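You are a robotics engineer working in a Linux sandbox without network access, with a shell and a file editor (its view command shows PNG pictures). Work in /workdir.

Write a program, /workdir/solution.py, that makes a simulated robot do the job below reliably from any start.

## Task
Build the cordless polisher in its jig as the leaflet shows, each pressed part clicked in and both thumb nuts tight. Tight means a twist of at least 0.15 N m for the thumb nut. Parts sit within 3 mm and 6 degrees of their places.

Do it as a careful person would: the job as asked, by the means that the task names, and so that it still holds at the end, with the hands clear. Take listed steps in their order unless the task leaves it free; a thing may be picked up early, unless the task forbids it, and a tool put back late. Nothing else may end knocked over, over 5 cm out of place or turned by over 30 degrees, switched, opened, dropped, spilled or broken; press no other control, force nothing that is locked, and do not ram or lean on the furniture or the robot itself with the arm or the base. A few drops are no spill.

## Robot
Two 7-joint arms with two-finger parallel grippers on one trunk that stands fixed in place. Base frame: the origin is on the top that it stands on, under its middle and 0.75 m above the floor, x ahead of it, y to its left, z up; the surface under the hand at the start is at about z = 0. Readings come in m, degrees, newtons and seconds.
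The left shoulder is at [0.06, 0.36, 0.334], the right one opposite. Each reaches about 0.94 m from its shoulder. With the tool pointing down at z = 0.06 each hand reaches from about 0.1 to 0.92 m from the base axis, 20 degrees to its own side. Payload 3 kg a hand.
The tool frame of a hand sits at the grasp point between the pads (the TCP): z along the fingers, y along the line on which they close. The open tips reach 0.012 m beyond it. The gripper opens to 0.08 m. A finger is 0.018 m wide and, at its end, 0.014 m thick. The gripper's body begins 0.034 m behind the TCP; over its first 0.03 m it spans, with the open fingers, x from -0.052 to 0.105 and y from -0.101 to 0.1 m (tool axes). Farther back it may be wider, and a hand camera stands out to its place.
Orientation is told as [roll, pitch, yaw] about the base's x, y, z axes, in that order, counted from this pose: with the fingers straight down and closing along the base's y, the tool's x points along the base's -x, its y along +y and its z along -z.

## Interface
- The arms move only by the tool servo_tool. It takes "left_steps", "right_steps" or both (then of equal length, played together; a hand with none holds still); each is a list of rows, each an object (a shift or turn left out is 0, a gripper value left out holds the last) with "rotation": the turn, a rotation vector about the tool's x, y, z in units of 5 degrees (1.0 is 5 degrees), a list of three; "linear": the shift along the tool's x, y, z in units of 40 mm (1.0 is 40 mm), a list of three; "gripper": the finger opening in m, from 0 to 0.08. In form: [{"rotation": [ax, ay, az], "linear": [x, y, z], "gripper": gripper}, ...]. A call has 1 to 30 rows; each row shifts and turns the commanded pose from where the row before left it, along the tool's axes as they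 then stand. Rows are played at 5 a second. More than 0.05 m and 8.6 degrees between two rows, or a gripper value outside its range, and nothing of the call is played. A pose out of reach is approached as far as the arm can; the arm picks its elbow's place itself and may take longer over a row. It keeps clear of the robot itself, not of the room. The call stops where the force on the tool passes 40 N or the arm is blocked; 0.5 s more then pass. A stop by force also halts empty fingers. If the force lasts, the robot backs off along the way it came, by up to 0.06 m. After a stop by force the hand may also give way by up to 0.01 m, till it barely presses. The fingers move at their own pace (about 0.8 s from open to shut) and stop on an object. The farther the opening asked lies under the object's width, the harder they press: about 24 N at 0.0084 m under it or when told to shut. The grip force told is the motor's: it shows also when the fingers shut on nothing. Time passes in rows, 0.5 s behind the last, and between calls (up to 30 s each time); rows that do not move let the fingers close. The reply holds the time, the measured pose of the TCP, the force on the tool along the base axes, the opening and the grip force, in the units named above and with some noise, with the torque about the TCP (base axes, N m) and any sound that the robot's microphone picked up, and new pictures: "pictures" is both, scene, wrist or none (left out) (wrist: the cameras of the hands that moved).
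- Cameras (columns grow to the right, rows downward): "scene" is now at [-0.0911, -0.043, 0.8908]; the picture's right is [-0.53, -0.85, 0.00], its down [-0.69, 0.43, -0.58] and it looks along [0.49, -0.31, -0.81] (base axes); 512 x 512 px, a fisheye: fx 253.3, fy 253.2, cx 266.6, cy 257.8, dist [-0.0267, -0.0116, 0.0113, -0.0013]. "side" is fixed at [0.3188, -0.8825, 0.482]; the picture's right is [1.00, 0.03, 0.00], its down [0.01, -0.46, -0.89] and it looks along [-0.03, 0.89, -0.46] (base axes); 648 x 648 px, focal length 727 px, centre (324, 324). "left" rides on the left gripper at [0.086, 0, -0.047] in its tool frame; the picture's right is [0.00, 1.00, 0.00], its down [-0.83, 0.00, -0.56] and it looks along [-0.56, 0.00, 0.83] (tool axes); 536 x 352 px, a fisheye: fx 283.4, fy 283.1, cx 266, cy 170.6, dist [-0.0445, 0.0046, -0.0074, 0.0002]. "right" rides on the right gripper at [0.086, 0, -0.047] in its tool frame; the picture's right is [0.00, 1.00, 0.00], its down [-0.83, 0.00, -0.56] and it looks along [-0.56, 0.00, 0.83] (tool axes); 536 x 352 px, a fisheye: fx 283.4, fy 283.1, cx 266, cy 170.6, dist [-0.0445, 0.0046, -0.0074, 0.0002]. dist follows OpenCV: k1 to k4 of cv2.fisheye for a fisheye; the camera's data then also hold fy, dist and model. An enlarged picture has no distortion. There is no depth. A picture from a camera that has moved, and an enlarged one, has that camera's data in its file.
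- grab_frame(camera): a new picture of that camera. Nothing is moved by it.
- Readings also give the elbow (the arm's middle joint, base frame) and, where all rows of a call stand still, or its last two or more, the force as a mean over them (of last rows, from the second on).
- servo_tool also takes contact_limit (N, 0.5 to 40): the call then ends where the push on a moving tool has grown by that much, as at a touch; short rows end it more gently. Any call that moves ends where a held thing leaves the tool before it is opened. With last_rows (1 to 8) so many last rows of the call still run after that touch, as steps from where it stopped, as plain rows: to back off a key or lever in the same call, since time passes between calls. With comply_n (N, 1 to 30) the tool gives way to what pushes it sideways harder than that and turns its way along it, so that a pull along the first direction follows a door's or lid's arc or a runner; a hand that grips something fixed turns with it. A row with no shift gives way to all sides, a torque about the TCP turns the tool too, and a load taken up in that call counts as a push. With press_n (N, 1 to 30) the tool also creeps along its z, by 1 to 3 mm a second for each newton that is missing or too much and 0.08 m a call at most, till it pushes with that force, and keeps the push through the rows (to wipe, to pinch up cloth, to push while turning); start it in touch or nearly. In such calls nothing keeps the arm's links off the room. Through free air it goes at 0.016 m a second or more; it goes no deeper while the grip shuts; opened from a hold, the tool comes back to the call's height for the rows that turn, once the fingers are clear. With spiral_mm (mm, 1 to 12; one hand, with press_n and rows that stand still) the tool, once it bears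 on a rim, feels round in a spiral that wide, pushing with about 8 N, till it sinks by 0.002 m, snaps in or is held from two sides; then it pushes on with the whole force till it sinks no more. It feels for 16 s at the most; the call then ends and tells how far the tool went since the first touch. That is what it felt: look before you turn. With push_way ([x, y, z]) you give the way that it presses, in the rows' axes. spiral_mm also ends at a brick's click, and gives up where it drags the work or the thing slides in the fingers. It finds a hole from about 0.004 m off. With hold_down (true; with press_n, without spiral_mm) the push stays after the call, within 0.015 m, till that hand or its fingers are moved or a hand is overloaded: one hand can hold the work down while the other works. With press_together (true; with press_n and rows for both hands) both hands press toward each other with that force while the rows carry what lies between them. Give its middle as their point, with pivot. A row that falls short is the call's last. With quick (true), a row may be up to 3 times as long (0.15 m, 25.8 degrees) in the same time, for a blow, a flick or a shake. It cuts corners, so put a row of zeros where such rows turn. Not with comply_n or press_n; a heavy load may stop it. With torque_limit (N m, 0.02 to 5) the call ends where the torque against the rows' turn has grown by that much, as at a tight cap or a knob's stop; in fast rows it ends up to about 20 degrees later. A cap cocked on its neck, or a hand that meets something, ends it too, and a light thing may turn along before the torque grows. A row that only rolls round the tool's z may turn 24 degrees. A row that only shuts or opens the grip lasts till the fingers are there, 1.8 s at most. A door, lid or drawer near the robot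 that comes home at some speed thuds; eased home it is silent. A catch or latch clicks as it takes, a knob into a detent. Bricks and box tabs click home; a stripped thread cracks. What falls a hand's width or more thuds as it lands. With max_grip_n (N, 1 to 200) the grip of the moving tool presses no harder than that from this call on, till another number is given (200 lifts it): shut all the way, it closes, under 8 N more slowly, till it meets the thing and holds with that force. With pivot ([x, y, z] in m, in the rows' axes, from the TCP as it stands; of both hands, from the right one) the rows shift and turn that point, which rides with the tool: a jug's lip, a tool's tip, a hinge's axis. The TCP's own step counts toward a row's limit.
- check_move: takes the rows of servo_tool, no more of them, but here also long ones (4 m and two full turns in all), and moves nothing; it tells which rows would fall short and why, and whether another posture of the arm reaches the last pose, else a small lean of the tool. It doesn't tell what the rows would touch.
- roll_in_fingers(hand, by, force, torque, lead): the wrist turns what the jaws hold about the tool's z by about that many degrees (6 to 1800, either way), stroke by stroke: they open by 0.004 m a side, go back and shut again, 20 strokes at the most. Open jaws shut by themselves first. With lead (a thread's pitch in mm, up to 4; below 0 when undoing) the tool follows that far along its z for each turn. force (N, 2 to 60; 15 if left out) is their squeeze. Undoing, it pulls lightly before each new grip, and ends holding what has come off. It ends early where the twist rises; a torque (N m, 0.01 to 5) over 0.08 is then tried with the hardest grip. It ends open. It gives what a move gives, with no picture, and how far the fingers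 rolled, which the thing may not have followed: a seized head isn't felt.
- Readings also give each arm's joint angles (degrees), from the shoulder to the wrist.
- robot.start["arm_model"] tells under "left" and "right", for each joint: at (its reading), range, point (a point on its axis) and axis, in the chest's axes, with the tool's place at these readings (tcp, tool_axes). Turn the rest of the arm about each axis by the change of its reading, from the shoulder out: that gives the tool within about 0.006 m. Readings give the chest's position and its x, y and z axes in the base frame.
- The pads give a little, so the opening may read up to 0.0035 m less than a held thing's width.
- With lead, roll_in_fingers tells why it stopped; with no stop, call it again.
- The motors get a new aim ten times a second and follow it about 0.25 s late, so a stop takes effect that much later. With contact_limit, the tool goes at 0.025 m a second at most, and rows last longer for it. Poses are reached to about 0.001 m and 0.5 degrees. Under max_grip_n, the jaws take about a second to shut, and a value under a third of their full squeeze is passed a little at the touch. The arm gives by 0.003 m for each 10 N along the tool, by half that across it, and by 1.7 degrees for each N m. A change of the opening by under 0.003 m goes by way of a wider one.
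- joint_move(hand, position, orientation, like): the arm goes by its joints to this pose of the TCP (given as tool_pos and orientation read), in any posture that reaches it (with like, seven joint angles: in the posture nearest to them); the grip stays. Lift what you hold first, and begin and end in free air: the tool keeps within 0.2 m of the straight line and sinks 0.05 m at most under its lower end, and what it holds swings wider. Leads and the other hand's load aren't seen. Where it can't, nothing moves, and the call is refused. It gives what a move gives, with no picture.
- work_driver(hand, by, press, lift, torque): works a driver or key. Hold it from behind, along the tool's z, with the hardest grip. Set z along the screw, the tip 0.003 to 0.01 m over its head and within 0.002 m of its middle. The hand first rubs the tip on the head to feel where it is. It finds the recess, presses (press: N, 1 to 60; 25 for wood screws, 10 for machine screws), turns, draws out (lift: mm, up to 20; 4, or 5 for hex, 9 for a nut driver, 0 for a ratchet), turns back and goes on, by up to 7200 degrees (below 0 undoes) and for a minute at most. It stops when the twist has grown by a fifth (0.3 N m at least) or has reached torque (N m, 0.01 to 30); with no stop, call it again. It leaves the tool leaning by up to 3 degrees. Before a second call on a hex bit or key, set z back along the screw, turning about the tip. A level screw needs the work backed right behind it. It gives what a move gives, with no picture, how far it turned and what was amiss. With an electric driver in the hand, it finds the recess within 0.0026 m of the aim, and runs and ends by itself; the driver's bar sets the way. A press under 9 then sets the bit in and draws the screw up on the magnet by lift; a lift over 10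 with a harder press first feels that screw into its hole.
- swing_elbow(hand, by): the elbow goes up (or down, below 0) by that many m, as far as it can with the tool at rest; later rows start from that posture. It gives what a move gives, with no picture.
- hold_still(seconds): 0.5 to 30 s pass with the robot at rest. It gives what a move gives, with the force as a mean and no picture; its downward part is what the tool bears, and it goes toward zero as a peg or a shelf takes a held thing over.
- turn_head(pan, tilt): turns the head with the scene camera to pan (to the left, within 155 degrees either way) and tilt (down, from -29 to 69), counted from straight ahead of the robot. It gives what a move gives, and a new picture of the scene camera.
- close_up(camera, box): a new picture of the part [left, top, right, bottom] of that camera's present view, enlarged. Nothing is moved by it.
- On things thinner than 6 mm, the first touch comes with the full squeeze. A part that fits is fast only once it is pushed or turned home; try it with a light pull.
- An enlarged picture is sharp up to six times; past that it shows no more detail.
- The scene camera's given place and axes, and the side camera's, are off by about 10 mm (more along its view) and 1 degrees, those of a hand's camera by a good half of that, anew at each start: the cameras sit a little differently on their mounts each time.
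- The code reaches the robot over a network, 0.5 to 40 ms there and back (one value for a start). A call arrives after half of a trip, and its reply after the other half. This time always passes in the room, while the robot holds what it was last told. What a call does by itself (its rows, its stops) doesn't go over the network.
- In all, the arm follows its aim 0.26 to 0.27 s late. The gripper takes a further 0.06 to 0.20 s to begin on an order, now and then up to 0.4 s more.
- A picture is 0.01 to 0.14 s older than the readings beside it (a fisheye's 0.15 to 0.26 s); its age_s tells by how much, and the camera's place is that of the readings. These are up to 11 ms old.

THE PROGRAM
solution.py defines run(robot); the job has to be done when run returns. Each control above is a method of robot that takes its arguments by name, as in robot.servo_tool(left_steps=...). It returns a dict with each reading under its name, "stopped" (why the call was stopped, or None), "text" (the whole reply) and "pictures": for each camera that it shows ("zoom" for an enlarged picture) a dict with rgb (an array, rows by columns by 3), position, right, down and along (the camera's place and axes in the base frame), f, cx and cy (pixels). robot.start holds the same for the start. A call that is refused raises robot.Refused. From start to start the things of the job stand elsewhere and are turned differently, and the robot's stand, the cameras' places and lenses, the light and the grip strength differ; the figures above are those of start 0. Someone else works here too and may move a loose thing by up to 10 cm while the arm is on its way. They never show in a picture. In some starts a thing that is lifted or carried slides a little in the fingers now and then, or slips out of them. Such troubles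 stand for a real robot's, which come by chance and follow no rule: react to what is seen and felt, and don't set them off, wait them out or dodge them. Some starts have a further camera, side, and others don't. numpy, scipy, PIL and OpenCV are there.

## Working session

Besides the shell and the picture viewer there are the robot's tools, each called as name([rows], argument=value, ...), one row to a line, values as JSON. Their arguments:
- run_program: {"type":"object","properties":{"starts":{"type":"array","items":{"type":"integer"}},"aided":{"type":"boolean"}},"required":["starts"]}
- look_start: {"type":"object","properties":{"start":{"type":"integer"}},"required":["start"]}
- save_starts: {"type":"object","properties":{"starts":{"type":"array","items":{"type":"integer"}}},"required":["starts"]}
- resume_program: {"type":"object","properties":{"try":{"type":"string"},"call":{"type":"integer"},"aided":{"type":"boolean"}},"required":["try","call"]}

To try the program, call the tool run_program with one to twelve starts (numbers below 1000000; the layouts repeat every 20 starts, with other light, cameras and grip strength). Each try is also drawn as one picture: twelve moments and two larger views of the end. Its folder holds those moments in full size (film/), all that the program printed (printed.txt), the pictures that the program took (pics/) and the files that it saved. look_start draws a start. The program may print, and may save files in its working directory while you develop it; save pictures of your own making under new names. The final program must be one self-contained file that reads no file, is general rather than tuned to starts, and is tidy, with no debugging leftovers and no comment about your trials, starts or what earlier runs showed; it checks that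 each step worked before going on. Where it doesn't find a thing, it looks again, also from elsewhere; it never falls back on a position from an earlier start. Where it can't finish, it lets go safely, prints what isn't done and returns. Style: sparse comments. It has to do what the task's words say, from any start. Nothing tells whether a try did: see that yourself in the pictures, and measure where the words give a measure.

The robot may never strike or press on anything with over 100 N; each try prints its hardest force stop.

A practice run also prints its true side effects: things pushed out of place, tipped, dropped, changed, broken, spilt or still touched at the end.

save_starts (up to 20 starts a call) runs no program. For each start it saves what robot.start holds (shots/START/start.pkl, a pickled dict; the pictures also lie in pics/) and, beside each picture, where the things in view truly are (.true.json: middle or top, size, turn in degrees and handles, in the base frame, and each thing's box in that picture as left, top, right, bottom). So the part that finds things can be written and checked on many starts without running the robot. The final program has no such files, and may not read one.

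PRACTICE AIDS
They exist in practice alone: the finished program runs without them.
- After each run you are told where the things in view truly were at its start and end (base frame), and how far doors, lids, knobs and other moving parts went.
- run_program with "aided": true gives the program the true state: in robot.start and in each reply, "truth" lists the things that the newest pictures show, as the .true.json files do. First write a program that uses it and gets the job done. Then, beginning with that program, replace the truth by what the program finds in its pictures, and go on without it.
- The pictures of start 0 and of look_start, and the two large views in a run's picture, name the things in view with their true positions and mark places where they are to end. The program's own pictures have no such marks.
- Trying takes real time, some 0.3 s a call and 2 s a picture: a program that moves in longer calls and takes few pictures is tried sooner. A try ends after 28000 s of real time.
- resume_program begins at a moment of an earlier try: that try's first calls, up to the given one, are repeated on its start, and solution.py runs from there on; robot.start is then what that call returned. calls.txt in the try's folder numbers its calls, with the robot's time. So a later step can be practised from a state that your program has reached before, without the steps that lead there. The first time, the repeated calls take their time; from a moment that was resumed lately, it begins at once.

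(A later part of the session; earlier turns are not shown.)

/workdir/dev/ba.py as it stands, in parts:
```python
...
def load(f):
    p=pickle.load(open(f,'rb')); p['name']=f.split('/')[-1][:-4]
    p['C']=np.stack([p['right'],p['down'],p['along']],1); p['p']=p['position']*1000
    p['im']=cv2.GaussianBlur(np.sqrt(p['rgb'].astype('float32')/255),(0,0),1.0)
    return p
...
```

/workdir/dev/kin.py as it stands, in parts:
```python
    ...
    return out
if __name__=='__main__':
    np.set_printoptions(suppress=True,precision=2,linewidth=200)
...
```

```bash
cd /workdir; cat dev/ba.py; cat /tmp/t3.py; cat solution.py
```

```text
import numpy as np, cv2, pickle, glob
from scipy.spatial.transform import Rotation as Rot
from scipy.optimize import least_squares
np.set_printoptions(suppress=True,precision=2,linewidth=200)
C0=np.array([[0,1,0],[-0.8262,0,-0.5633],[-0.5633,0,0.8262]]).T
def load(f):
    p=pickle.load(open(f,'rb')); p['name']=f.split('/')[-1][:-4]
    p['C']=np.stack([p['right'],p['down'],p['along']],1); p['p']=p['position']*1000
    p['im']=cv2.GaussianBlur(np.sqrt(p['rgb'].astype('float32')/255),(0,0),1.0)
    return p
def proj(p,P,m):
    C=p['C']@Rot.from_rotvec(np.radians(m[3:])).as_matrix(); c=p['p']+p['C']@m[:3]
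    d=(P-c)@C
    return np.stack([p['cx']+p['f']*d[...,0]/d[...,2],p['cy']+p['f']*d[...,1]/d[...,2]],-1)
def circle(r,z,x=0,n=48):
    a=np.arange(n)*2*np.pi/n
    return np.c_[x+r*np.cos(a),r*np.sin(a),a*0+z,-np.sin(a),np.cos(a),a*0]
def rect(l,w,z,x=0,gap=2.5,nl=12,nw=8):
    s=np.linspace(-1,1,nl)*(l/2-gap); t=np.linspace(-1,1,nw)*(w/2-gap); o=[]
    for g in (-1,1):
        o+= [np.c_[x+s,s*0+g*w/2,s*0+z,s*0+1,s*0,s*0],np.c_[t*0+x+g*l/2,t,t*0+z,t*0,t*0+1,t*0]]
    return np.vstack(o)
def place(E,q):
    R=Rot.from_euler('z',q[3],degrees=True).as_matrix()
    return E[:,:3]@R.T+q[:3],E[:,3:]@R.T
def samp(im,uv):
    return cv2.remap(im,uv[...,0].astype('float32'),uv[...,1].astype('float32'),cv2.INTER_LINEAR,borderMode=cv2.BORDER_REPLICATE)
def frames(p,P,T,m):
    uv=proj(p,P,m); t=proj(p,P+T*.1,m)-uv; t/=np.linalg.norm(t,axis=1)[:,None]
    return uv,t,t[:,::-1]*[1,-1]
def match(p,P,T,m,w):
    uv,t,n=frames(p,P,T,m); s=np.arange(-w-1,w+1.01,.5)
    prof=sum(samp(p['im'],uv[:,None]+s[None,:,None]*n[:,None]+k*t[:,None]) for k in (-2,0,2))/3
    g=np.linalg.norm(prof[:,2:]-prof[:,:-2],axis=2); s=s[1:-1]
    pk=(g[:,1:-1]>=g[:,:-2])&(g[:,1:-1]>g[:,2:])
    sc=pk*g[:,1:-1]*np.exp(-.5*(s[1:-1]/(w*.6))**2); i=sc.argmax(1)+1; r=np.arange(len(i))
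    a,b,c=g[r,i-1],g[r,i],g[r,i+1]; d=s[i]+.25*(a-c)/np.minimum(a-2*b+c,-1e-9)
    ok=(sc.max(1)>0)&(b>.008)&(uv>w+2).all(1)&(uv<534-w).all(1)
    return uv+d[:,None]*n,n,ok
def coarse(p,E,q,m,rg=8,st=.4):
    P,T=place(E,q); uv,t,n=frames(p,P,T,m); best=[]
    gx=cv2.Sobel(p['im'],-1,1,0);gy=cv2.Sobel(p['im'],-1,0,1)
    D=np.array([[a,b,0] for a in np.arange(-rg,rg+.01,st) for b in np.arange(-rg,rg+.01,st)])
    U=proj(p,P[None]+D[:,None],m); ins=((U>2)&(U<533)).all(2)
    g=np.linalg.norm(samp(gx,U)*n[None,:,:1]+samp(gy,U)*n[None,:,1:],axis=2)
    sc=(np.minimum(g,.12)*ins).sum(1)/ins.sum(1).clip(30)
    return D[sc.argmax()]
def draw(p,P,m):
    im=p['rgb'][...,::-1].copy()
    for u in proj(p,P,m): 
        if abs(u).max()<2000: cv2.circle(im,(int(u[0]*16),int(u[1]*16)),16,(0,255,0),-1,cv2.LINE_AA,4)
    return im
import sys; sys.path.insert(0,'dev')
from ba import *
E=[rect(274,56,13,0,14,50,8),rect(268,50,13,0,11,50,8),circle(16.5,10,110),circle(13.25,10,110)]
for x,l,w in ((63,44,28),(0,18,36),(-27,16,24),(-78,68,38)): E+=[rect(l+5.7,w+5.7,11,x,3.5),rect(l+.85,w+.85,11,x,1.5)]
E=np.vstack(E)
out={}
for h in 'RL':
    V=[load(f) for f in sorted(glob.glob(f'runs/006_start0/{h}_sh*.pkl'))]
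    q0=np.array([272,-30,6,90.]); x=np.r_[np.zeros(6),q0]
    offs=[coarse(p,E,q0,np.zeros(6),rg=16,st=.5) for p in V]
    for it,w in enumerate([8,8,6,5,4,3,3,2.5,2.5,2]):
        P,T=place(E,x[6:])
        M=[match(p,P+(o if it==0 else 0),T,x[:6],w) for p,o in zip(V,offs)]
        def f(x,sep=False):
            P,T=place(E,x[6:])
            r=[((proj(p,P[ok],x[:6])-u[ok])*n[ok]).sum(1) for p,(u,n,ok) in zip(V,M)]
            if sep: return r
            return np.concatenate(r+[x[:6]/[5,5,5,.6,.6,.6],[(x[8]-6)*(100 if h=='L' else 1)]])
        x=least_squares(f,x,loss='soft_l1' if it<2 else 'cauchy',f_scale=.7).x
        if it in (0,3,9): print(h,it,x,[round(float(np.median(abs(r))),2) for r in f(x,True)])
    out[h]=x
    for p in V:
        y=x[6:].copy()
        for w in (8,5,3,2):
            P,T=place(E,y); u,n,ok=match(p,P,T,x[:6],w)
            g=lambda y:((proj(p,place(E,y)[0][ok],x[:6])-u[ok])*n[ok]).sum(1)
            y=least_squares(g,y,loss='cauchy',f_scale=.7).x
        print('   ',p['name'],y,np.median(abs(g(y))).round(2))
pickle.dump(out,open('/tmp/cal.pkl','wb'))
import numpy as np, cv2, pickle
from scipy.spatial.transform import Rotation as Rot
np.set_printoptions(suppress=True, precision=1, linewidth=200)
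DOWN = np.diag([-1.0, 1.0, -1.0])
def axes(yaw, lean=0):
    return Rot.from_euler('ZY', [yaw, lean], degrees=True).as_matrix() @ DOWN
class Halt(Exception): pass
class Arm:
    def __init__(s, robot, hand):
        s.r, s.h = robot, hand; s.sg = 1 if hand == 'right' else -1
        s.take(robot.hold_still(seconds=.5)); s.sync()
    def take(s, r):
        s.last = r; s.pos = np.array(r[s.h + '_tool_pos']) * 1000
        s.R = Rot.from_euler('xyz', r[s.h + '_orientation'], degrees=True).as_matrix() @ DOWN
        s.F = np.array(r[s.h + '_force']); s.gap = r[s.h + '_finger_gap'] * 1000; s.q = np.array(r[s.h + '_joint angles'])
        for l in r['text'].split('\n'):
            if l.startswith('heard'): print('      ***', l, s.pos, r['t'])
        return r
    def sync(s): s.cp, s.cR = s.pos.copy(), s.R.copy()
    def log(s, tag):
        r = s.last
        extra = [l for l in r['text'].split('\n') if not l.startswith(('left', 'right_', 'right joints', 'chest', 'head', 't:', 'heard', 'stops so'))]
        print(f"{r['t']:.0f} {tag:8s}", s.pos, r[s.h + '_orientation'], 'F', s.F, 'M', r[s.h + '_moment'], 'gap %.1f' % s.gap, r[s.h + '_gripper_force'], ' | '.join(extra)[:200].replace('the force on the tool changed by as much as was asked; the commanded pose now lies on the row\'s line, as far along as the tool got', 'touch'))
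    def servo(s, rows, **kw):
        return s.take(s.r.servo_tool(**{s.h + '_steps': rows}, **kw))
    def go(s, p, R=None, grip=None, step=40, tail=0, **kw):
        p = np.array(p, float); R = s.cR if R is None else R
        rv = Rot.from_matrix(s.cR.T @ R).as_rotvec()
        n = int(max(1, np.ceil(np.linalg.norm(p - s.cp) / step), np.ceil(np.degrees(np.linalg.norm(rv)) / 8)))
        rows = [{'linear': ((s.cR @ Rot.from_rotvec(rv * i / n).as_matrix()).T @ (p - s.cp) / n / 40).tolist(), 'rotation': (np.degrees(rv) / n / 5).tolist()} for i in range(n)] + [{} for _ in range(tail)]
        if grip is not None: rows[0]['gripper'] = grip / 1000
        for i in range(0, len(rows), 30):
            r = s.servo(rows[i:i + 30], **kw)
            if r['stopped']:
                if 'contact_limit' not in kw: s.log('STOP'); raise Halt()
                d = (p - s.cp) / np.linalg.norm(p - s.cp)
                s.cp = s.cp + d * ((s.pos - s.cp) @ d); return r
        s.cp, s.cR = p, R
        return r
    def grip(s, g, **kw): return s.servo([{'gripper': g / 1000}], **kw)
    def jump(s, p, yaw, lean=0):
        t0 = s.last['t']
        d = np.array(p[:2]) - [60, -360 * s.sg]; az = np.degrees(np.arctan2(d[1], d[0])) * s.sg
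        r = np.hypot(*d) - 88; h = p[2] + 207 - 334; D = np.hypot(r, h)
        j2 = 90 - np.degrees(np.arctan2(h, r) + np.arccos(np.clip((326.6**2 + D * D - 392.8**2) / (2 * 326.6 * D), -1, 1))) - 14.6
        j4 = 206.7 - np.degrees(np.arccos(np.clip((326.6**2 + 392.8**2 - D * D) / (2 * 326.6 * 392.8), -1, 1)))
        R = axes(yaw, lean)
        s.take(s.r.joint_move(hand=s.h, position=(np.array(p) / 1000).tolist(), orientation=Rot.from_matrix(R @ DOWN).as_euler('xyz', degrees=True).tolist(), like=[az, j2, 0, j4, 0, 180 - j2 - j4, az - yaw * s.sg]))
        s.cp, s.cR = np.array(p, float), R
        print('   jump %.1fs' % (s.last['t'] - t0), s.pos - p, s.last[s.h + '_orientation'], s.q, s.last['stopped'])
    def fine(s, p, tol=0.35):
        p = np.array(p, float); s.go(p); es = []
        for k in range(4):
            e = p - s.pos; es.append(np.round(e[:2], 1).tolist())
            if np.hypot(*e[:2]) < tol or k == 3: break
            if np.hypot(*e[:2]) > 5: s.log('FAR'); raise Halt()
            s.go(s.cp + np.r_[e[:2] * .7, 0])
        print('   fine', es)
    def down(s, z, lim=4, step=1.5):
        return s.go([s.cp[0], s.cp[1], z], step=step, contact_limit=lim)
    def up(s, z):
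        return s.go([s.cp[0], s.cp[1], z], step=20)
    def press(s, n, rows=10, **kw):
        r = s.servo([{} for _ in range(rows)], press_n=n, **kw); s.sync(); return r
    def snap(s, box=[158, 132, 378, 352]):
        s.r.close_up(camera=s.h, box=box)
    def pick(s, name, xy, tip, yaw, w, lean=0, fly=130):
        print('==', name)
        s.go([*xy, fly], axes(yaw, lean)); s.go([*xy, 6 + tip + 12 + 25], grip=min(80, w + 14)); s.fine([*xy, 6 + tip + 12 + 14]); s.down(6 + tip + 12, 5, 5)
        s.grip(0); s.log('grip')
        if s.gap < 3: raise Halt()
        s.go(s.cp + [0, 0, 15], step=5); s.up(fly); s.snap()
    def over(s, xy, z, yaw, lean=0, fly=130):
        s.go([*xy, fly], axes(yaw, lean)); s.fine([*xy, z])
    def roll(s, deg, dz=0, rate=24):
        n = int(np.ceil(abs(deg) / rate))
        return [{'rotation': [0, 0, deg / n / 5], 'linear': [0, 0, dz / n / 40]} for _ in range(n)]

def run(robot):
    L, R = Arm(robot, 'left'), Arm(robot, 'right')
    def ramp(A, ns=(8, 16, 24)):
        for n in ns: A.press(n, 6, comply_n=2); A.log(f'press{n}')
    def put(A, rim, goal, ns=(8, 14, 20)):
        A.down(goal - 3, 4); A.log('down')
        if A.pos[2] > rim - 1.5: A.press(6, 5, spiral_mm=3); A.log('spiral')
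        ramp(A, ns)
    def truth():
        r = robot.grab_frame(camera='left'); T = r['truth']
        T = T['left'] if isinstance(T, dict) and 'left' in T else T
        T = T['things'] if isinstance(T, dict) else T
        print('        ', [(t['centre'], t['yaw'], t.get('foot_top_z')) for t in T if 'nut' in t['name'] and t['centre'][2] > .03])
    def yaw(): return L.last['left_orientation'][2]
    def spin(to, frm, dz=0, rate=24, **kw):
        return L.servo(L.roll(frm - to, dz, rate), **kw)
    def park(A):
        A.take(robot.joint_move(hand=A.h, position=[.2, -.8 * A.sg, .5], orientation=[0, 0, 0], like=[0, -36, -53, 111, -28, 92, -48])); A.sync()
    def tamp(A, xy, top, ns=(4, 8, 14)):
        A.jump([*xy, 110], 90); A.go([*xy, top + 12 + 6], grip=0); A.down(top + 12 - 2, 2, 1); A.log('touch')
        for n in ns: A.press(n, 5); A.log(f'press{n}')
        A.up(110)
    def shove(A, xy, z, r):
        A.jump([xy[0], xy[1] + r + 9 + 3, 110], 90); A.go([xy[0], xy[1] + r + 9 + 3, z + 12], grip=0)
        for k in range(22):
            A.go(A.cp + [0, -.35, 0], tail=2)
            print('   ', A.pos, A.F)
            if 'pop' in A.last['text'] or A.F[1] > 22: break
        A.go(A.cp + [0, 8, 0]); A.up(110)
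    try:
        L.up(420); R.up(420); park(L); R.jump([300, 130, 200], 90)
        R.pick('bearing', [307, 155], 6, 180, 26); R.over([272, 80], 38, 180); R.down(31.7); R.log('down')
        if R.pos[2] > 33: R.press(6, 5, spiral_mm=3); R.log('spiral')
        R.grip(32); R.up(110); tamp(R, [272, 88], 21, (4, 8, 14, 22, 30))
        R.pick('spindle', [232, 155], 34, 90, 8); R.over([272, 80], 72, 90); R.down(53, 2, 1); R.log('down')
        for n in (2, 4, 6, 9): R.press(n, 5); R.log(f'press{n}')
        R.grip(22); R.up(110); tamp(R, [272, 80], 68, (4,))
        shove(R, [272, 80], 60, 4); tamp(R, [272, 80], 68)
        R.pick('speed', [307, 215], 12, 90, 36); R.over([272, -30], 44, 90); R.down(30, 2, 1); R.log('down')
        if R.pos[2] > 38: R.press(6, 5, spiral_mm=3); R.log('spiral')
        for n in (2, 4, 6, 9): R.press(n, 5); R.log(f'press{n}')
        R.grip(44); R.up(110); tamp(R, [272, -30], 53, (4,))
        R.jump([272 + 14 + 6, -30, 110], 90); R.go([272 + 14 + 6, -30, 45 + 12], grip=0)
        for k in range(22):
            R.go(R.cp + [-.35, 0, 0], tail=2); print('   ', R.pos, R.F)
            if 'pop' in R.last['text'] or R.F[0] > 22: break
        R.go(R.cp + [8, 0, 0]); R.up(110); tamp(R, [272, -30], 53)
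    except Halt:
        pass
```

View /workdir/start0/pics/000_side.png

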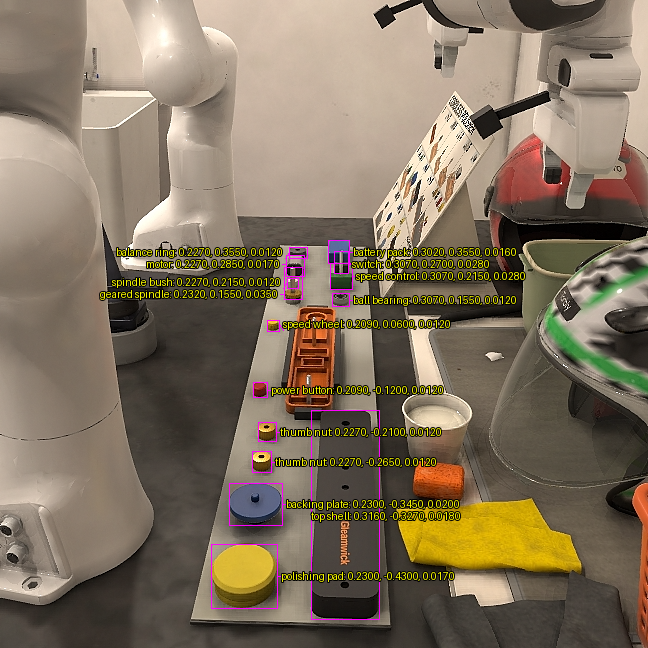

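```bash
cd /workdir; ls runs/005_start0 runs/006_start0 runs/009_start0 runs/010_start0 runs/011_start1 | tr '\n' ' '; cat /tmp/mech2.py | head -5; cat shots/0/pics/*scene.true.json | head -c 5000
```

```text
runs/005_start0: a-0.02.pkl a-0.02.png a-0.02_z0.pkl a-0.02_z0.png a-0.1.pkl a-0.1.png a-0.1_z0.pkl a-0.1_z0.png a0.06.pkl a0.06.png a0.06_z0.pkl a0.06_z0.png a0.14.pkl a0.14.png a0.14_z0.pkl a0.14_z0.png b0.18.pkl b0.18.png b0.18_z0.pkl b0.18_z0.png b0.26.pkl b0.26.png b0.26_z0.pkl b0.26_z0.png b0.34.pkl b0.34.png b0.34_z0.pkl b0.34_z0.png calls.txt film.png head.pkl head.png printed.txt solution.py  runs/006_start0: L_button_a.pkl L_button_a.png L_button_b.pkl L_button_b.png L_nut_a.pkl L_nut_a.png L_nut_b.pkl L_nut_b.png L_pad_a.pkl L_pad_a.png L_pad_b.pkl L_pad_b.png L_plate_a.pkl L_plate_a.png L_plate_b.pkl L_plate_b.png L_sh_-170_-0.1.pkl L_sh_-170_-0.1.png L_sh_-170_0.06.pkl L_sh_-170_0.06.png L_sh_-90_-0.1.pkl L_sh_-90_-0.1.png L_sh_-90_0.06.pkl L_sh_-90_0.06.png L_sh_0_-0.1.pkl L_sh_0_-0.1.png L_sh_0_0.06.pkl L_sh_0_0.06.png L_top1_a.pkl L_top1_a.png L_top1_b.pkl L_top1_b.png L_top2_a.pkl L_top2_a.png L_top2_b.pkl L_top2_b.png L_top3_a.pkl L_top3_a.png L_top3_b.pkl L_top3_b.png L_wheel_a.pkl L_wheel_a.png L_wheel_b.pkl L_wheel_b.png R_battery_a.pkl R_battery_a.png R_battery_b.pkl R_battery_b.png R_bearing_a.pkl R_bearing_a.png R_bearing_b.pkl R_bearing_b.png R_bush_a.pkl R_bush_a.png R_bush_b.pkl R_bush_b.png R_motor_a.pkl R_motor_a.png R_motor_b.pkl R_motor_b.png R_ring_a.pkl R_ring_a.png R_ring_b.pkl R_ring_b.png R_sh_0_-0.02.pkl R_sh_0_-0.02.png R_sh_0_-0.1.pkl R_sh_0_-0.1.png R_sh_0_0.06.pkl R_sh_0_0.06.png R_sh_180_-0.02.pkl R_sh_180_-0.02.png R_sh_180_-0.1.pkl R_sh_180_-0.1.png R_sh_180_0.06.pkl R_sh_180_0.06.png R_sh_90_-0.02.pkl R_sh_90_-0.02.png R_sh_90_-0.1.pkl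 R_sh_90_-0.1.png R_sh_90_0.06.pkl R_sh_90_0.06.png R_sh_low.pkl R_sh_low.png R_sh_top.pkl R_sh_top.png R_speed_a.pkl R_speed_a.png R_speed_b.pkl R_speed_b.png R_spindle_a.pkl R_spindle_a.png R_spindle_b.pkl R_spindle_b.png R_switch_a.pkl R_switch_a.png R_switch_b.pkl R_switch_b.png calls.txt film.png printed.txt solution.py  runs/009_start0: calls.txt film film.png hand_battery.pkl hand_battery.png hand_bearing.pkl hand_bearing.png hand_bush.pkl hand_bush.png hand_motor.pkl hand_motor.png hand_speed.pkl hand_speed.png hand_spindle.pkl hand_spindle.png hand_switch.pkl hand_switch.png pics printed.txt s_all.pkl s_all.png s_motor.pkl s_motor.png solution.py  runs/010_start0: calls.txt film film.png hand_nut1.pkl hand_nut1.png hand_nut2.pkl hand_nut2.png hand_top.pkl hand_top.png pics printed.txt s_nut1.pkl s_nut1.png s_nut2.pkl s_nut2.png s_top.pkl s_top.png solution.py  runs/011_start1: calls.txt film film.png head.pkl head.png head0.pkl head0.png head1.pkl head1.png head2.pkl head2.png pics printed.txt solution.py stick.pkl import numpy as np, cv2, pickle
from scipy.spatial.transform import Rotation as Rot
np.set_printoptions(suppress=True, precision=1, linewidth=200)
DOWN = np.diag([-1.0, 1.0, -1.0])
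def axes(yaw, lean=0):
{"time_s": 0.0, "things": [{"name": "ball bearing", "centre": [0.307, 0.155, 0.012], "size": [0.026, 0.026, 0.011], "yaw": -90.0, "tilt": 0, "foot_top_z": [0.006, 0.017], "box": [161, 340, 169, 348]}, {"name": "spindle bush", "centre": [0.227, 0.215, 0.012], "size": [0.018, 0.018, 0.012], "yaw": -90.0, "tilt": 0, "foot_top_z": [0.006, 0.018]}, {"name": "motor", "centre": [0.227, 0.285, 0.017], "size": [0.054, 0.028, 0.022], "yaw": -90.0, "tilt": 0, "foot_top_z": [0.006, 0.028], "box": [135, 368, 152, 384]}, {"name": "battery pack", "centre": [0.302, 0.355, 0.016], "size": [0.068, 0.038, 0.02], "yaw": -90.0, "tilt": 0, "foot_top_z": [0.006, 0.026], "box": [112, 355, 133, 376]}, {"name": "top shell", "centre": [0.316, -0.327, 0.018], "size": [0.274, 0.056, 0.024], "yaw": -90.0, "tilt": 0, "foot_top_z": [0.006, 0.03], "box": [240, 263, 305, 307]}, {"name": "balance ring", "centre": [0.227, 0.355, 0.012], "size": [0.032, 0.032, 0.012], "yaw": -90.0, "tilt": 0, "foot_top_z": [0.006, 0.018], "box": [123, 378, 134, 389]}, {"name": "geared spindle", "centre": [0.232, 0.155, 0.035], "size": [0.027, 0.027, 0.058], "yaw": -90.0, "tilt": 0, "foot_top_z": [0.006, 0.064], "box": [166, 356, 175, 365]}, {"name": "speed control", "centre": [0.307, 0.215, 0.028], "size": [0.018, 0.036, 0.043], "yaw": -90.0, "tilt": 0, "foot_top_z": [0.006, 0.049], "box": [146, 344, 155, 356]}, {"name": "switch", "centre": [0.307, 0.27, 0.028], "size": [0.016, 0.024, 0.043], "yaw": -90.0, "tilt": 0, "foot_top_z": [0.006, 0.049], "box": [134, 351, 142, 360]}, {"name": "thumb nut", "centre": [0.227, -0.21, 0.012], "size": [0.02, 0.02, 0.012], "yaw": -90.0, "tilt": 0, "foot_top_z": [0.006, 0.018]}, {"name": "thumb nut", "centre": [0.227, -0.265, 0.012], "size": [0.02, 0.02, 0.012], "yaw":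 -90.0, "tilt": 0, "foot_top_z": [0.006, 0.018]}, {"name": "speed wheel", "centre": [0.209, 0.06, 0.012], "size": [0.016, 0.016, 0.011], "yaw": -90.0, "tilt": 0, "foot_top_z": [0.006, 0.017]}, {"name": "power button", "centre": [0.209, -0.12, 0.012], "size": [0.017, 0.017, 0.012], "yaw": -90.0, "tilt": 0, "foot_top_z": [0.006, 0.018]}, {"name": "backing plate", "centre": [0.23, -0.345, 0.02], "size": [0.05, 0.05, 0.027], "yaw": -90.0, "tilt": 0, "foot_top_z": [0.006, 0.033], "box": [284, 291, 297, 304]}, {"name": "polishing pad", "centre": [0.23, -0.43, 0.017], "size": [0.056, 0.056, 0.022], "yaw": -90.0, "tilt": 0, "foot_top_z": [0.006, 0.028], "box": [301, 280, 316, 295]}, {"name": "white helmet right vent slider", "centre": [0.702, -0.182, 0.246], "handles": [[0.702, -0.182, 0.246]], "moves": "slides", "axis": [-0.52, -0.65, 0.55], "now": -0.0, "shut_open": [0.0, 0.009]}]}
```

```bash
cd /workdir; cat > /tmp/mont.py <<'E'
import sys,cv2,numpy as np
def mont(files,out,cols=4,size=400,labels=None):
    ims=[]
    for i,f in enumerate(files):
        im=cv2.imread(f) if isinstance(f,str) else f
        s=size/max(im.shape[:2]); im=cv2.resize(im,None,fx=s,fy=s,interpolation=cv2.INTER_AREA)
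        c=np.zeros((size,size,3),'uint8'); c[:im.shape[0],:im.shape[1]]=im[:size,:size]
        t=labels[i] if labels else (f.split('/')[-1][:-4] if isinstance(f,str) else '')
        cv2.putText(c,t,(4,14),0,.45,(0,255,255),1,cv2.LINE_AA); ims.append(c)
    while len(ims)%cols: ims.append(np.zeros_like(ims[0]))
    cv2.imwrite(out,np.vstack([np.hstack(ims[i:i+cols]) for i in range(0,len(ims),cols)]))
if __name__=='__main__':
    mont(sys.argv[4:],sys.argv[1],int(sys.argv[2]),int(sys.argv[3]))
E
cp /tmp/mont.py dev/mont.py; cp /tmp/head.py dev/head_old.py
python dev/mont.py /tmp/a.png 4 380 runs/006_start0/R_{bearing,spindle,bush,motor,ring,speed,switch,battery}_a.png runs/006_start0/L_{nut,button,wheel,plate,pad,top1,top2,top3}_a.png
python dev/mont.py /tmp/b.png 4 380 runs/005_start0/{a0.06,a0.06_z0,b0.18,b0.18_z0,b0.26_z0,b0.34_z0}.png runs/006_start0/R_sh_{90_0.06,90_-0.1,0_-0.02,low,top}.png runs/011_start3/head1.png; cat runs/006_start0/solution.py | tail -40
```

```text
    R.go([0.30, -0.02, 0.35], [0, 0, 60])
    def view(A, P, yaw, name, h=0.10, back=0.0, half=70, tilt=0):
        Rm = Rot.from_euler('z', yaw, degrees=True).as_matrix() @ Rot.from_euler('y', tilt, degrees=True).as_matrix()
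        rpy = Rot.from_matrix(Rm).as_euler('xyz', degrees=True)
        A.go(np.array(P) + Rm @ [back, 0, h], rpy)
        zoom_at(robot, A, cam, P, half, name)
    for yaw, ys in ((0, (-0.1, -0.02, 0.06)), (90, (0.06, -0.02, -0.1)), (180, (-0.1, -0.02, 0.06))):
        for y in ys:
            view(R, [0.267, y, 0.02], yaw, f'R_sh_{yaw}_{y}', half=100)
    view(R, [0.267, 0.04, 0.02], 90, 'R_sh_low', h=0.12, tilt=-20, half=100)
    view(R, [0.267, -0.05, 0.02], 90, 'R_sh_top', h=0.12, tilt=25, half=100)
    P = dict(bearing=[0.307, 0.155, 0.012], spindle=[0.232, 0.155, 0.035], bush=[0.227, 0.215, 0.012], speed=[0.307, 0.215, 0.028], switch=[0.307, 0.27, 0.028], motor=[0.227, 0.285, 0.017], ring=[0.227, 0.355, 0.012], battery=[0.302, 0.355, 0.016])
    for n, p in P.items():
        view(R, p, 135, f'R_{n}_a', h=0.11, back=0.02, half=55)
    for n, p in list(P.items())[::-1]:
        view(R, p, 95, f'R_{n}_b', h=0.12, back=-0.03, half=48, tilt=-22)
    R.go([0.267, 0.1, 0.2], [0, 0, 90])
    for dy in (0, -0.008, -0.016):
      for yaw, lean, side in ((90, 0, 0), (90, 10, 0), (90, 20, 0), (90, 0, 10), (90, 0, 20), (100, 0, 0), (110, 0, 0), (120, 0, 0), (270, 0, 0)):
        Rm = (Rot.from_euler('y', side, degrees=True) * Rot.from_euler('x', lean, degrees=True) * Rot.from_euler('z', yaw, degrees=True)).as_matrix() @ DOWN
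        rows = R.rows(np.array([0.227, 0.281 + dy, 0.022]), Rm)
        r = robot.check_move(right_steps=rows); print(dy, yaw, lean, side, r['text'][:220])
    R.go([0.33, -0.1, 0.4], [0, 0, 30])
    R.go([0.33, -0.62, 0.50], [0, 0, -40])
    L.go([0.33, 0.3, 0.50], [0, 0, 0])
    L.go([0.30, 0.02, 0.35], [0, 0, -60])
    for yaw, ys in ((0, (-0.1, 0.06)), (-90, (0.06, -0.1)), (-170, (-0.1, 0.06))):
        for y in ys:
            view(L, [0.267, y, 0.02], yaw, f'L_sh_{yaw}_{y}', half=100)
    P = dict(wheel=[0.209, 0.06, 0.012], button=[0.209, -0.12, 0.012], nut=[0.227, -0.21, 0.012], top1=[0.316, -0.23, 0.03], top2=[0.316, -0.32, 0.03], plate=[0.23, -0.345, 0.02], top3=[0.316, -0.41, 0.03], pad=[0.23, -0.43, 0.017])
    for n, p in P.items():
        view(L, p, -135, f'L_{n}_a', h=0.12, back=0.0, half=90 if n[:3] == 'top' else 55)
    for n, p in list(P.items())[::-1]:
        view(L, p, -95, f'L_{n}_b', h=0.12, back=-0.03, half=90 if n[:3] == 'top' else 48, tilt=-22)
    L.go([0.267, -0.1, 0.2], [0, 0, -90])
    for p in ([0.23, -0.43, 0.021], [0.23, -0.345, 0.025], [0.316, -0.327, 0.022]):
      for yaw, lean in ((-90, 0), (-90, -5), (-90, -10), (-90, -15), (-90,-25),(-135, 0), (-135, -7), (-135, -15), (-180, 0), (-180, -7), (-180, -15)):
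        Rm = (Rot.from_euler('x', lean, degrees=True) * Rot.from_euler('z', yaw, degrees=True)).as_matrix() @ DOWN
        rows = L.rows(np.array(p), Rm)
        r = robot.check_move(left_steps=rows); print(p, yaw, lean, r['text'][:220])
```

View /tmp/a.png

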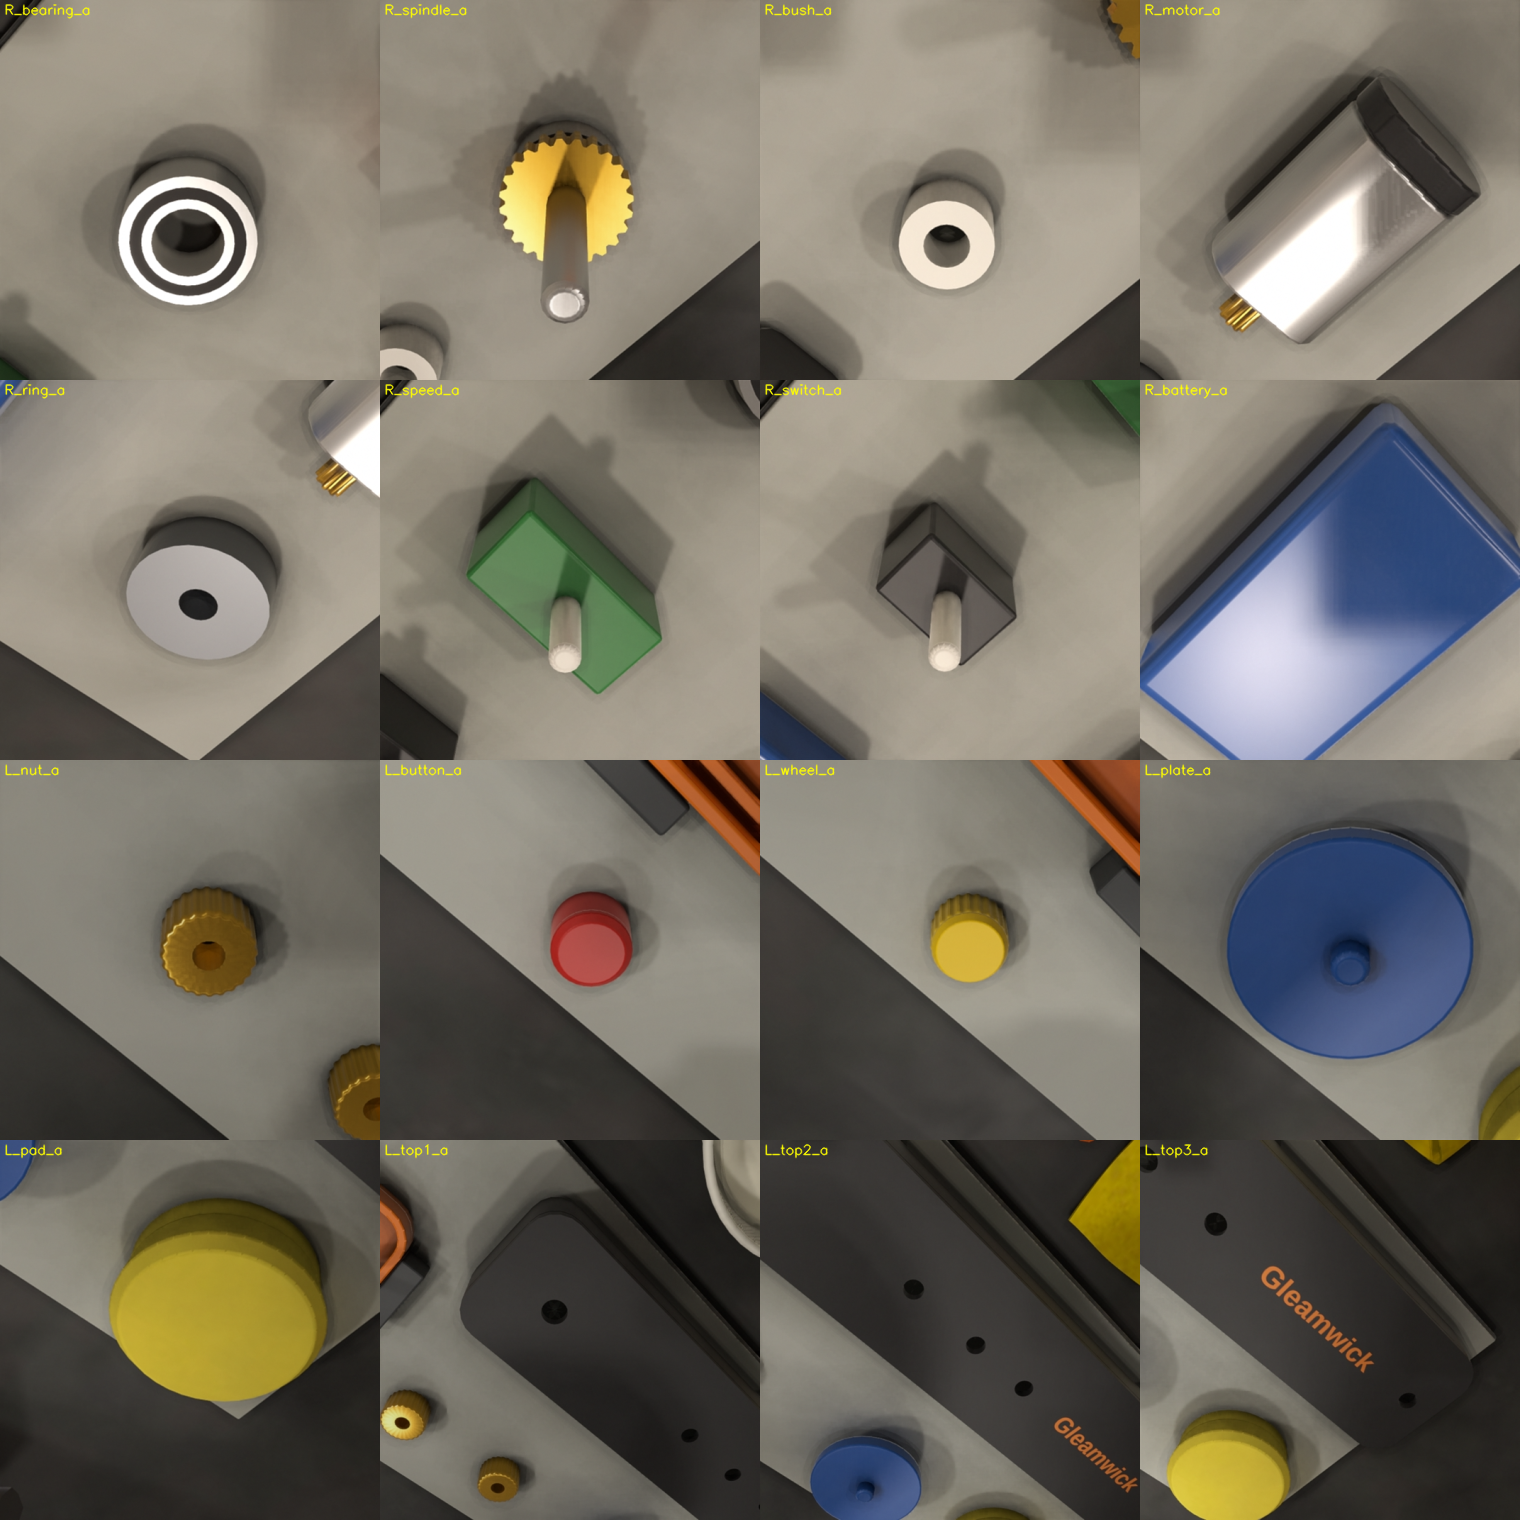

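View /tmp/b.png

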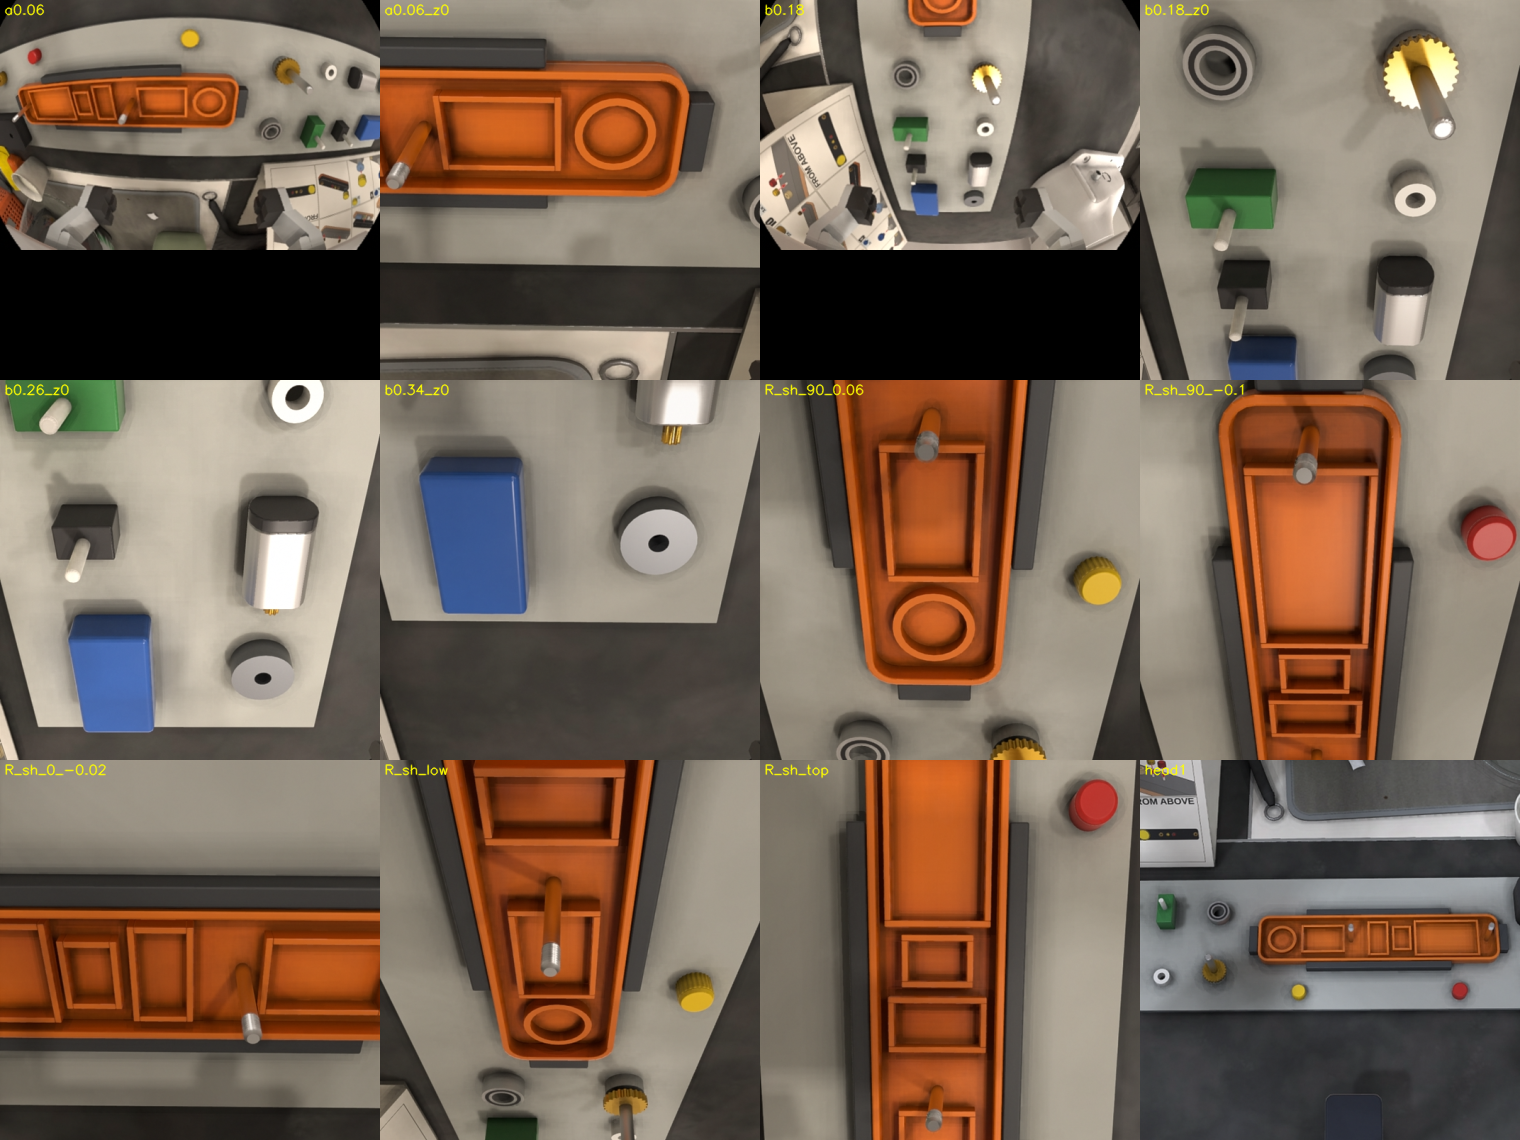

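```bash
cd /workdir; cat > /tmp/c1.py <<'E'
import sys; sys.path.insert(0,'dev')
from ba import *
for f in sorted(glob.glob('runs/006_start0/[RL]_sh*.pkl'))[::2]:
    p=load(f); Rm=p['R']
    print(p['name'],(p['p']-p['tcp']*1000)@Rm, 'base', p['p']-p['tcp']*1000-Rm@[85.8,0,-47.2], p['f'],p['cx'],p['cy'],p['rgb'].shape)
S=pickle.load(open('shots/0/start.pkl','rb'))
print(S.keys()); print({k:(v if k!='rgb' else v.shape) for k,v in S['pictures']['left'].items()})
print(S['arm_model']['right']['range'])
E
python /tmp/c1.py; ls runs/020_start0 runs/020_start0/pics | head -30; cat runs/020_start0/pics/*zoom.json | head -c 700; head -c 1200 runs/020_start0/calls.txt; sed -n 1,200p runs/019_start0/solution.py | tail -45
```

```text
L_sh_-170_-0.1 [ 84.9   -0.09 -47.75] base [-0.9  -0.07  0.55] 671.7 273.7 319.4 (536, 536, 3)
L_sh_-90_-0.1 [ 85.7   -0.95 -47.71] base [-0.95 -0.1   0.5 ] 669.7 270.7 325.0 (536, 536, 3)
L_sh_0_-0.1 [ 86.88  -0.12 -48.15] base [-1.08 -0.11  0.95] 670.9 273.7 322.2 (536, 536, 3)
R_sh_0_-0.02 [ 86.67  -0.42 -47.6 ] base [-0.87 -0.42  0.4 ] 669.7 270.7 325.0 (536, 536, 3)
R_sh_0_0.06 [ 86.62  -0.49 -47.55] base [-0.82 -0.49  0.35] 669.7 267.8 325.0 (536, 536, 3)
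R_sh_180_-0.1 [ 85.1    0.56 -47.7 ] base [-0.7  -0.57  0.5 ] 668.1 267.8 330.7 (536, 536, 3)
R_sh_90_-0.02 [ 86.2    0.82 -47.6 ] base [-0.81 -0.4   0.4 ] 668.9 270.7 328.0 (536, 536, 3)
R_sh_90_0.06 [ 86.15   0.93 -47.45] base [-0.94 -0.35  0.25] 668.9 261.7 328.0 (536, 536, 3)
R_sh_top [ 86.24   1.08 -47.51] base [-1.08 -0.27  0.47] 652.2 270.8 375.5 (536, 536, 3)
dict_keys(['stopped', 'text', 't', 'left_tool_pos', 'left_orientation', 'left_force', 'left_moment', 'left_finger_gap', 'left_gripper_force', 'left_joint angles', 'left_elbow', 'right_tool_pos', 'right_orientation', 'right_force', 'right_moment', 'right_finger_gap', 'right_gripper_force', 'right_joint angles', 'right_elbow', 'chest position', 'chest axes', 'head pan, tilt', 'pictures', 'arm_model'])
{'position': array([0.37, 0.27, 0.4 ]), 'right': array([ 0.,  1., -0.]), 'down': array([0.83, 0.  , 0.56]), 'along': array([ 0.56, -0.  , -0.83]), 'f': 283.4, 'cx': 266.0, 'cy': 170.6, 'fy': 283.1, 'dist': array([-0.04,  0.  , -0.01,  0.  ]), 'model': 'fisheye', 'age_s': 0.23, 'rgb': (352, 536, 3)}
[[-164.0, 164.0], [-99.0, 99.0], [-164.0, 164.0], [6.0, 174.0], [-164.0, 164.0], [-33.0, 179.0], [-209.0, 119.0]]
runs/020_start0:
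calls.txt
film
film.png
pics
printed.txt
solution.py

runs/020_start0/pics:
000_left.json
000_left.png
000_right.json
000_right.png
000_scene.json
000_scene.png
000_side.json
000_side.png
020_zoom.json
020_zoom.png
054_zoom.json
054_zoom.png
116_zoom.json
116_zoom.png
{"position": [0.3913, 0.1551, 0.1777], "right": [-0.0002, -1.0, 0.0041], "down": [-0.8287, 0.0025, 0.5597], "along": [-0.5597, -0.0032, -0.8287], "f": 534.0, "cx": 262.1, "cy": 84.9, "age_s": 0.205}{"position": [0.2312, 0.0692, 0.166], "right": [-1.0, -0.0028, -0.001], "down": [-0.0029, 0.8264, 0.5631], "along": [-0.0006, 0.5631, -0.8264], "f": 534.0, "cx": 262.1, "cy": 84.9, "age_s": 0.19}{"position": [0.3049, 0.1282, 0.1715], "right": [-1.0, 0.0054, -0.0005], "down": [0.0042, 0.8279, 0.5608], "along": [0.0034, 0.5608, -0.828], "f": 534.0, "cx": 262.1, "cy": 84.9, "age_s": 0.201}1 1.1 s hold_still
2 2.1 s hold_still
3 3.4 s servo_tool
4 5.5 s servo_tool
5 8.0 s joint_move
6 10.0 s joint_move
7 13.1 s servo_tool
8 14.3 s servo_tool
9 15.1 s servo_tool
10 15.8 s servo_tool
11 16.5 s servo_tool
12 17.2 s servo_tool
13 18.4 s servo_tool
14 19.5 s servo_tool
15 20.6 s servo_tool
16 22.1 s servo_tool
17 22.1 s close_up
18 23.3 s servo_tool
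19 24.4 s servo_tool
20 25.1 s servo_tool
21 25.9 s servo_tool
22 26.6 s servo_tool
23 28.2 s servo_tool
24 35.4 s servo_tool
25 36.3 s servo_tool
26 37.6 s servo_tool
27 40.4 s joint_move
28 41.3 s servo_tool
29 43.4 s servo_tool
30 44.9 s servo_tool
31 46.4 s servo_tool
32 48.0 s servo_tool
33 49.5 s servo_tool
34 51.0 s servo_tool
35 52.3 s servo_tool
36 53.5 s servo_tool
37 54.4 s servo_tool
38 55.1 s servo_tool
39 55.8 s servo_tool
40 56.5 s servo_tool
41 57.7 s servo_tool
42 58.6 s servo_tool
43 59.7 s servo_tool
44 61.1 s servo_tool
45 61.1 s close_up
46 62.2 s servo_tool
47 63.1 s servo_tool
48 63.9 s servo_tool
49 64.6 s servo_tool
50 68.6 s servo_tool
51 70.2 s servo_tool
52 71.7 s servo_tool
53 73.2 s servo_tool
54 74.7 s servo_tool
55 76.1 s servo_tool
56 77.4 s servo_tool
57 78.2 s joint_move
58 79.5 s servo_tool
    def ramp(A, ns=(8, 16, 24)):
        for n in ns: A.press(n, 6, comply_n=2); A.log(f'press{n}')
    def put(A, rim, goal, ns=(8, 14, 20)):
        A.down(goal - 3, 4); A.log('down')
        if A.pos[2] > rim - 1.5: A.press(6, 5, spiral_mm=3); A.log('spiral')
        ramp(A, ns)
    def truth():
        r = robot.grab_frame(camera='left'); T = r['truth']
        T = T['left'] if isinstance(T, dict) and 'left' in T else T
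        T = T['things'] if isinstance(T, dict) else T
        print('        ', [(t['centre'], t['yaw'], t.get('foot_top_z')) for t in T if 'nut' in t['name'] and t['centre'][2] > .03])
    def yaw(): return L.last['left_orientation'][2]
    def spin(to, frm, dz=0, rate=24, **kw):
        return L.servo(L.roll(frm - to, dz, rate), **kw)
    def regrip(b, to, z, g):
        y = yaw() - 360 * (yaw() > 60)
        L.servo([{'gripper': 0.026}, {}] + [{'linear': [0, 0, -(68 - L.pos[2]) / 40]}] + L.roll(y - to))
        e = L.R.T @ (np.r_[b, z] - L.pos)
        L.servo([{'linear': (e / 40).tolist()}, {}, {'gripper': g}])
    def tighten(b):
        regrip(b, -60, 57.5, 0); L.log('hard')
        L.take(robot.roll_in_fingers(hand='left', by=120, force=24, torque=0.22, lead=1.0)); L.log('roll'); truth()
        L.sync(); L.up(130); L.jump([*b, 140], -90)
    def park(A):
        A.take(robot.joint_move(hand=A.h, position=[.2, -.8 * A.sg, .5], orientation=[0, 0, 0], like=[0, -35, -53, 110, -28, 88, -40])); A.sync(); print('park', A.q, A.last['t'])
    try:
        park(R)
        tighten([272, 1.2]); L.jump([300, -130, 200], -90)
        b = [272, -154]
        L.pick('nut2', [227, -265], 3, -135, 20); print(L.q)
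        L.over(b, 71, -90)
        put(L, 68, 64, (4,)); L.grip(28); L.up(130)
        L.pick('button', [209, -120], 3, 0, 17); L.over([272, -57], 71, -90); put(L, 68, 60); L.grip(30); L.up(130)
        L.pick('wheel', [209, 60], 3, 0, 16); L.over([272, -30], 71, -90); put(L, 68, 60); L.grip(30); L.up(130); L.snap([188, 60, 348, 220])
        L.up(300); park(L)
        R.jump([300, 130, 300], 90)
        R.pick('ring', [227, 355], 3, 180, 32); R.over([272, 80], 86, 180); put(R, 83, 58); R.grip(46); R.up(130); R.snap([188, 60, 348, 220])
        R.up(300); park(R); L.jump([300, -130, 300], -90)
        L.pick('plate', [230, -345], 8, -150, 50); L.over([272, 80], 97, -90); put(L, 88, 75); L.grip(64); L.up(150); L.snap([188, 60, 348, 220])
        lean = -16
        L.pick('pad', [230, -430], 8, -150, 56, lean, 110); L.go([260, -100, 140]); L.over([272, 80], 115, -90, lean, 140); L.down(90, 4); L.log('down')
        for n in (8, 14, 20): L.press(n, 6, comply_n=2, push_way=(L.cR.T @ [0, 0, -1]).tolist()); L.log('press')
        L.grip(72); L.up(160); L.snap([188, 60, 348, 220])
    except Halt:
        pass
```

```bash
cd /workdir; python dev/mont.py /tmp/a.png 4 380 runs/009_start0/hand_*.png runs/010_start0/hand_{top,nut1}.png runs/010_start0/s_{top,nut2}.png runs/009_start0/s_all.png $(ls runs/019_start0/pics/*zoom.png | tail -4); ls runs/019_start0/pics; python - <<'E'
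import pickle
p=pickle.load(open('runs/009_start0/hand_bush.pkl','rb')); print(p.keys())
p=pickle.load(open('runs/010_start0/s_top.pkl','rb')); print(p.keys())
p=pickle.load(open('runs/005_start0/b0.18_z0.pkl','rb')); print(p.keys())
E
```

```text
373_left.json
373_left.png
386_zoom.json
386_zoom.png
406_zoom.json
406_zoom.png
427_zoom.json
427_zoom.png
440_zoom.json
440_zoom.png
452_zoom.json
452_zoom.png
464_zoom.json
464_zoom.png
479_zoom.json
479_zoom.png
490_zoom.json
490_zoom.png
500_zoom.json
500_zoom.png
513_zoom.json
513_zoom.png
dict_keys(['position', 'right', 'down', 'along', 'f', 'cx', 'cy', 'age_s', 'rgb', 'tcp'])
dict_keys(['position', 'right', 'down', 'along', 'f', 'cx', 'cy', 'fy', 'dist', 'model', 'age_s', 'rgb'])
dict_keys(['position', 'right', 'down', 'along', 'f', 'cx', 'cy', 'age_s', 'rgb'])
```

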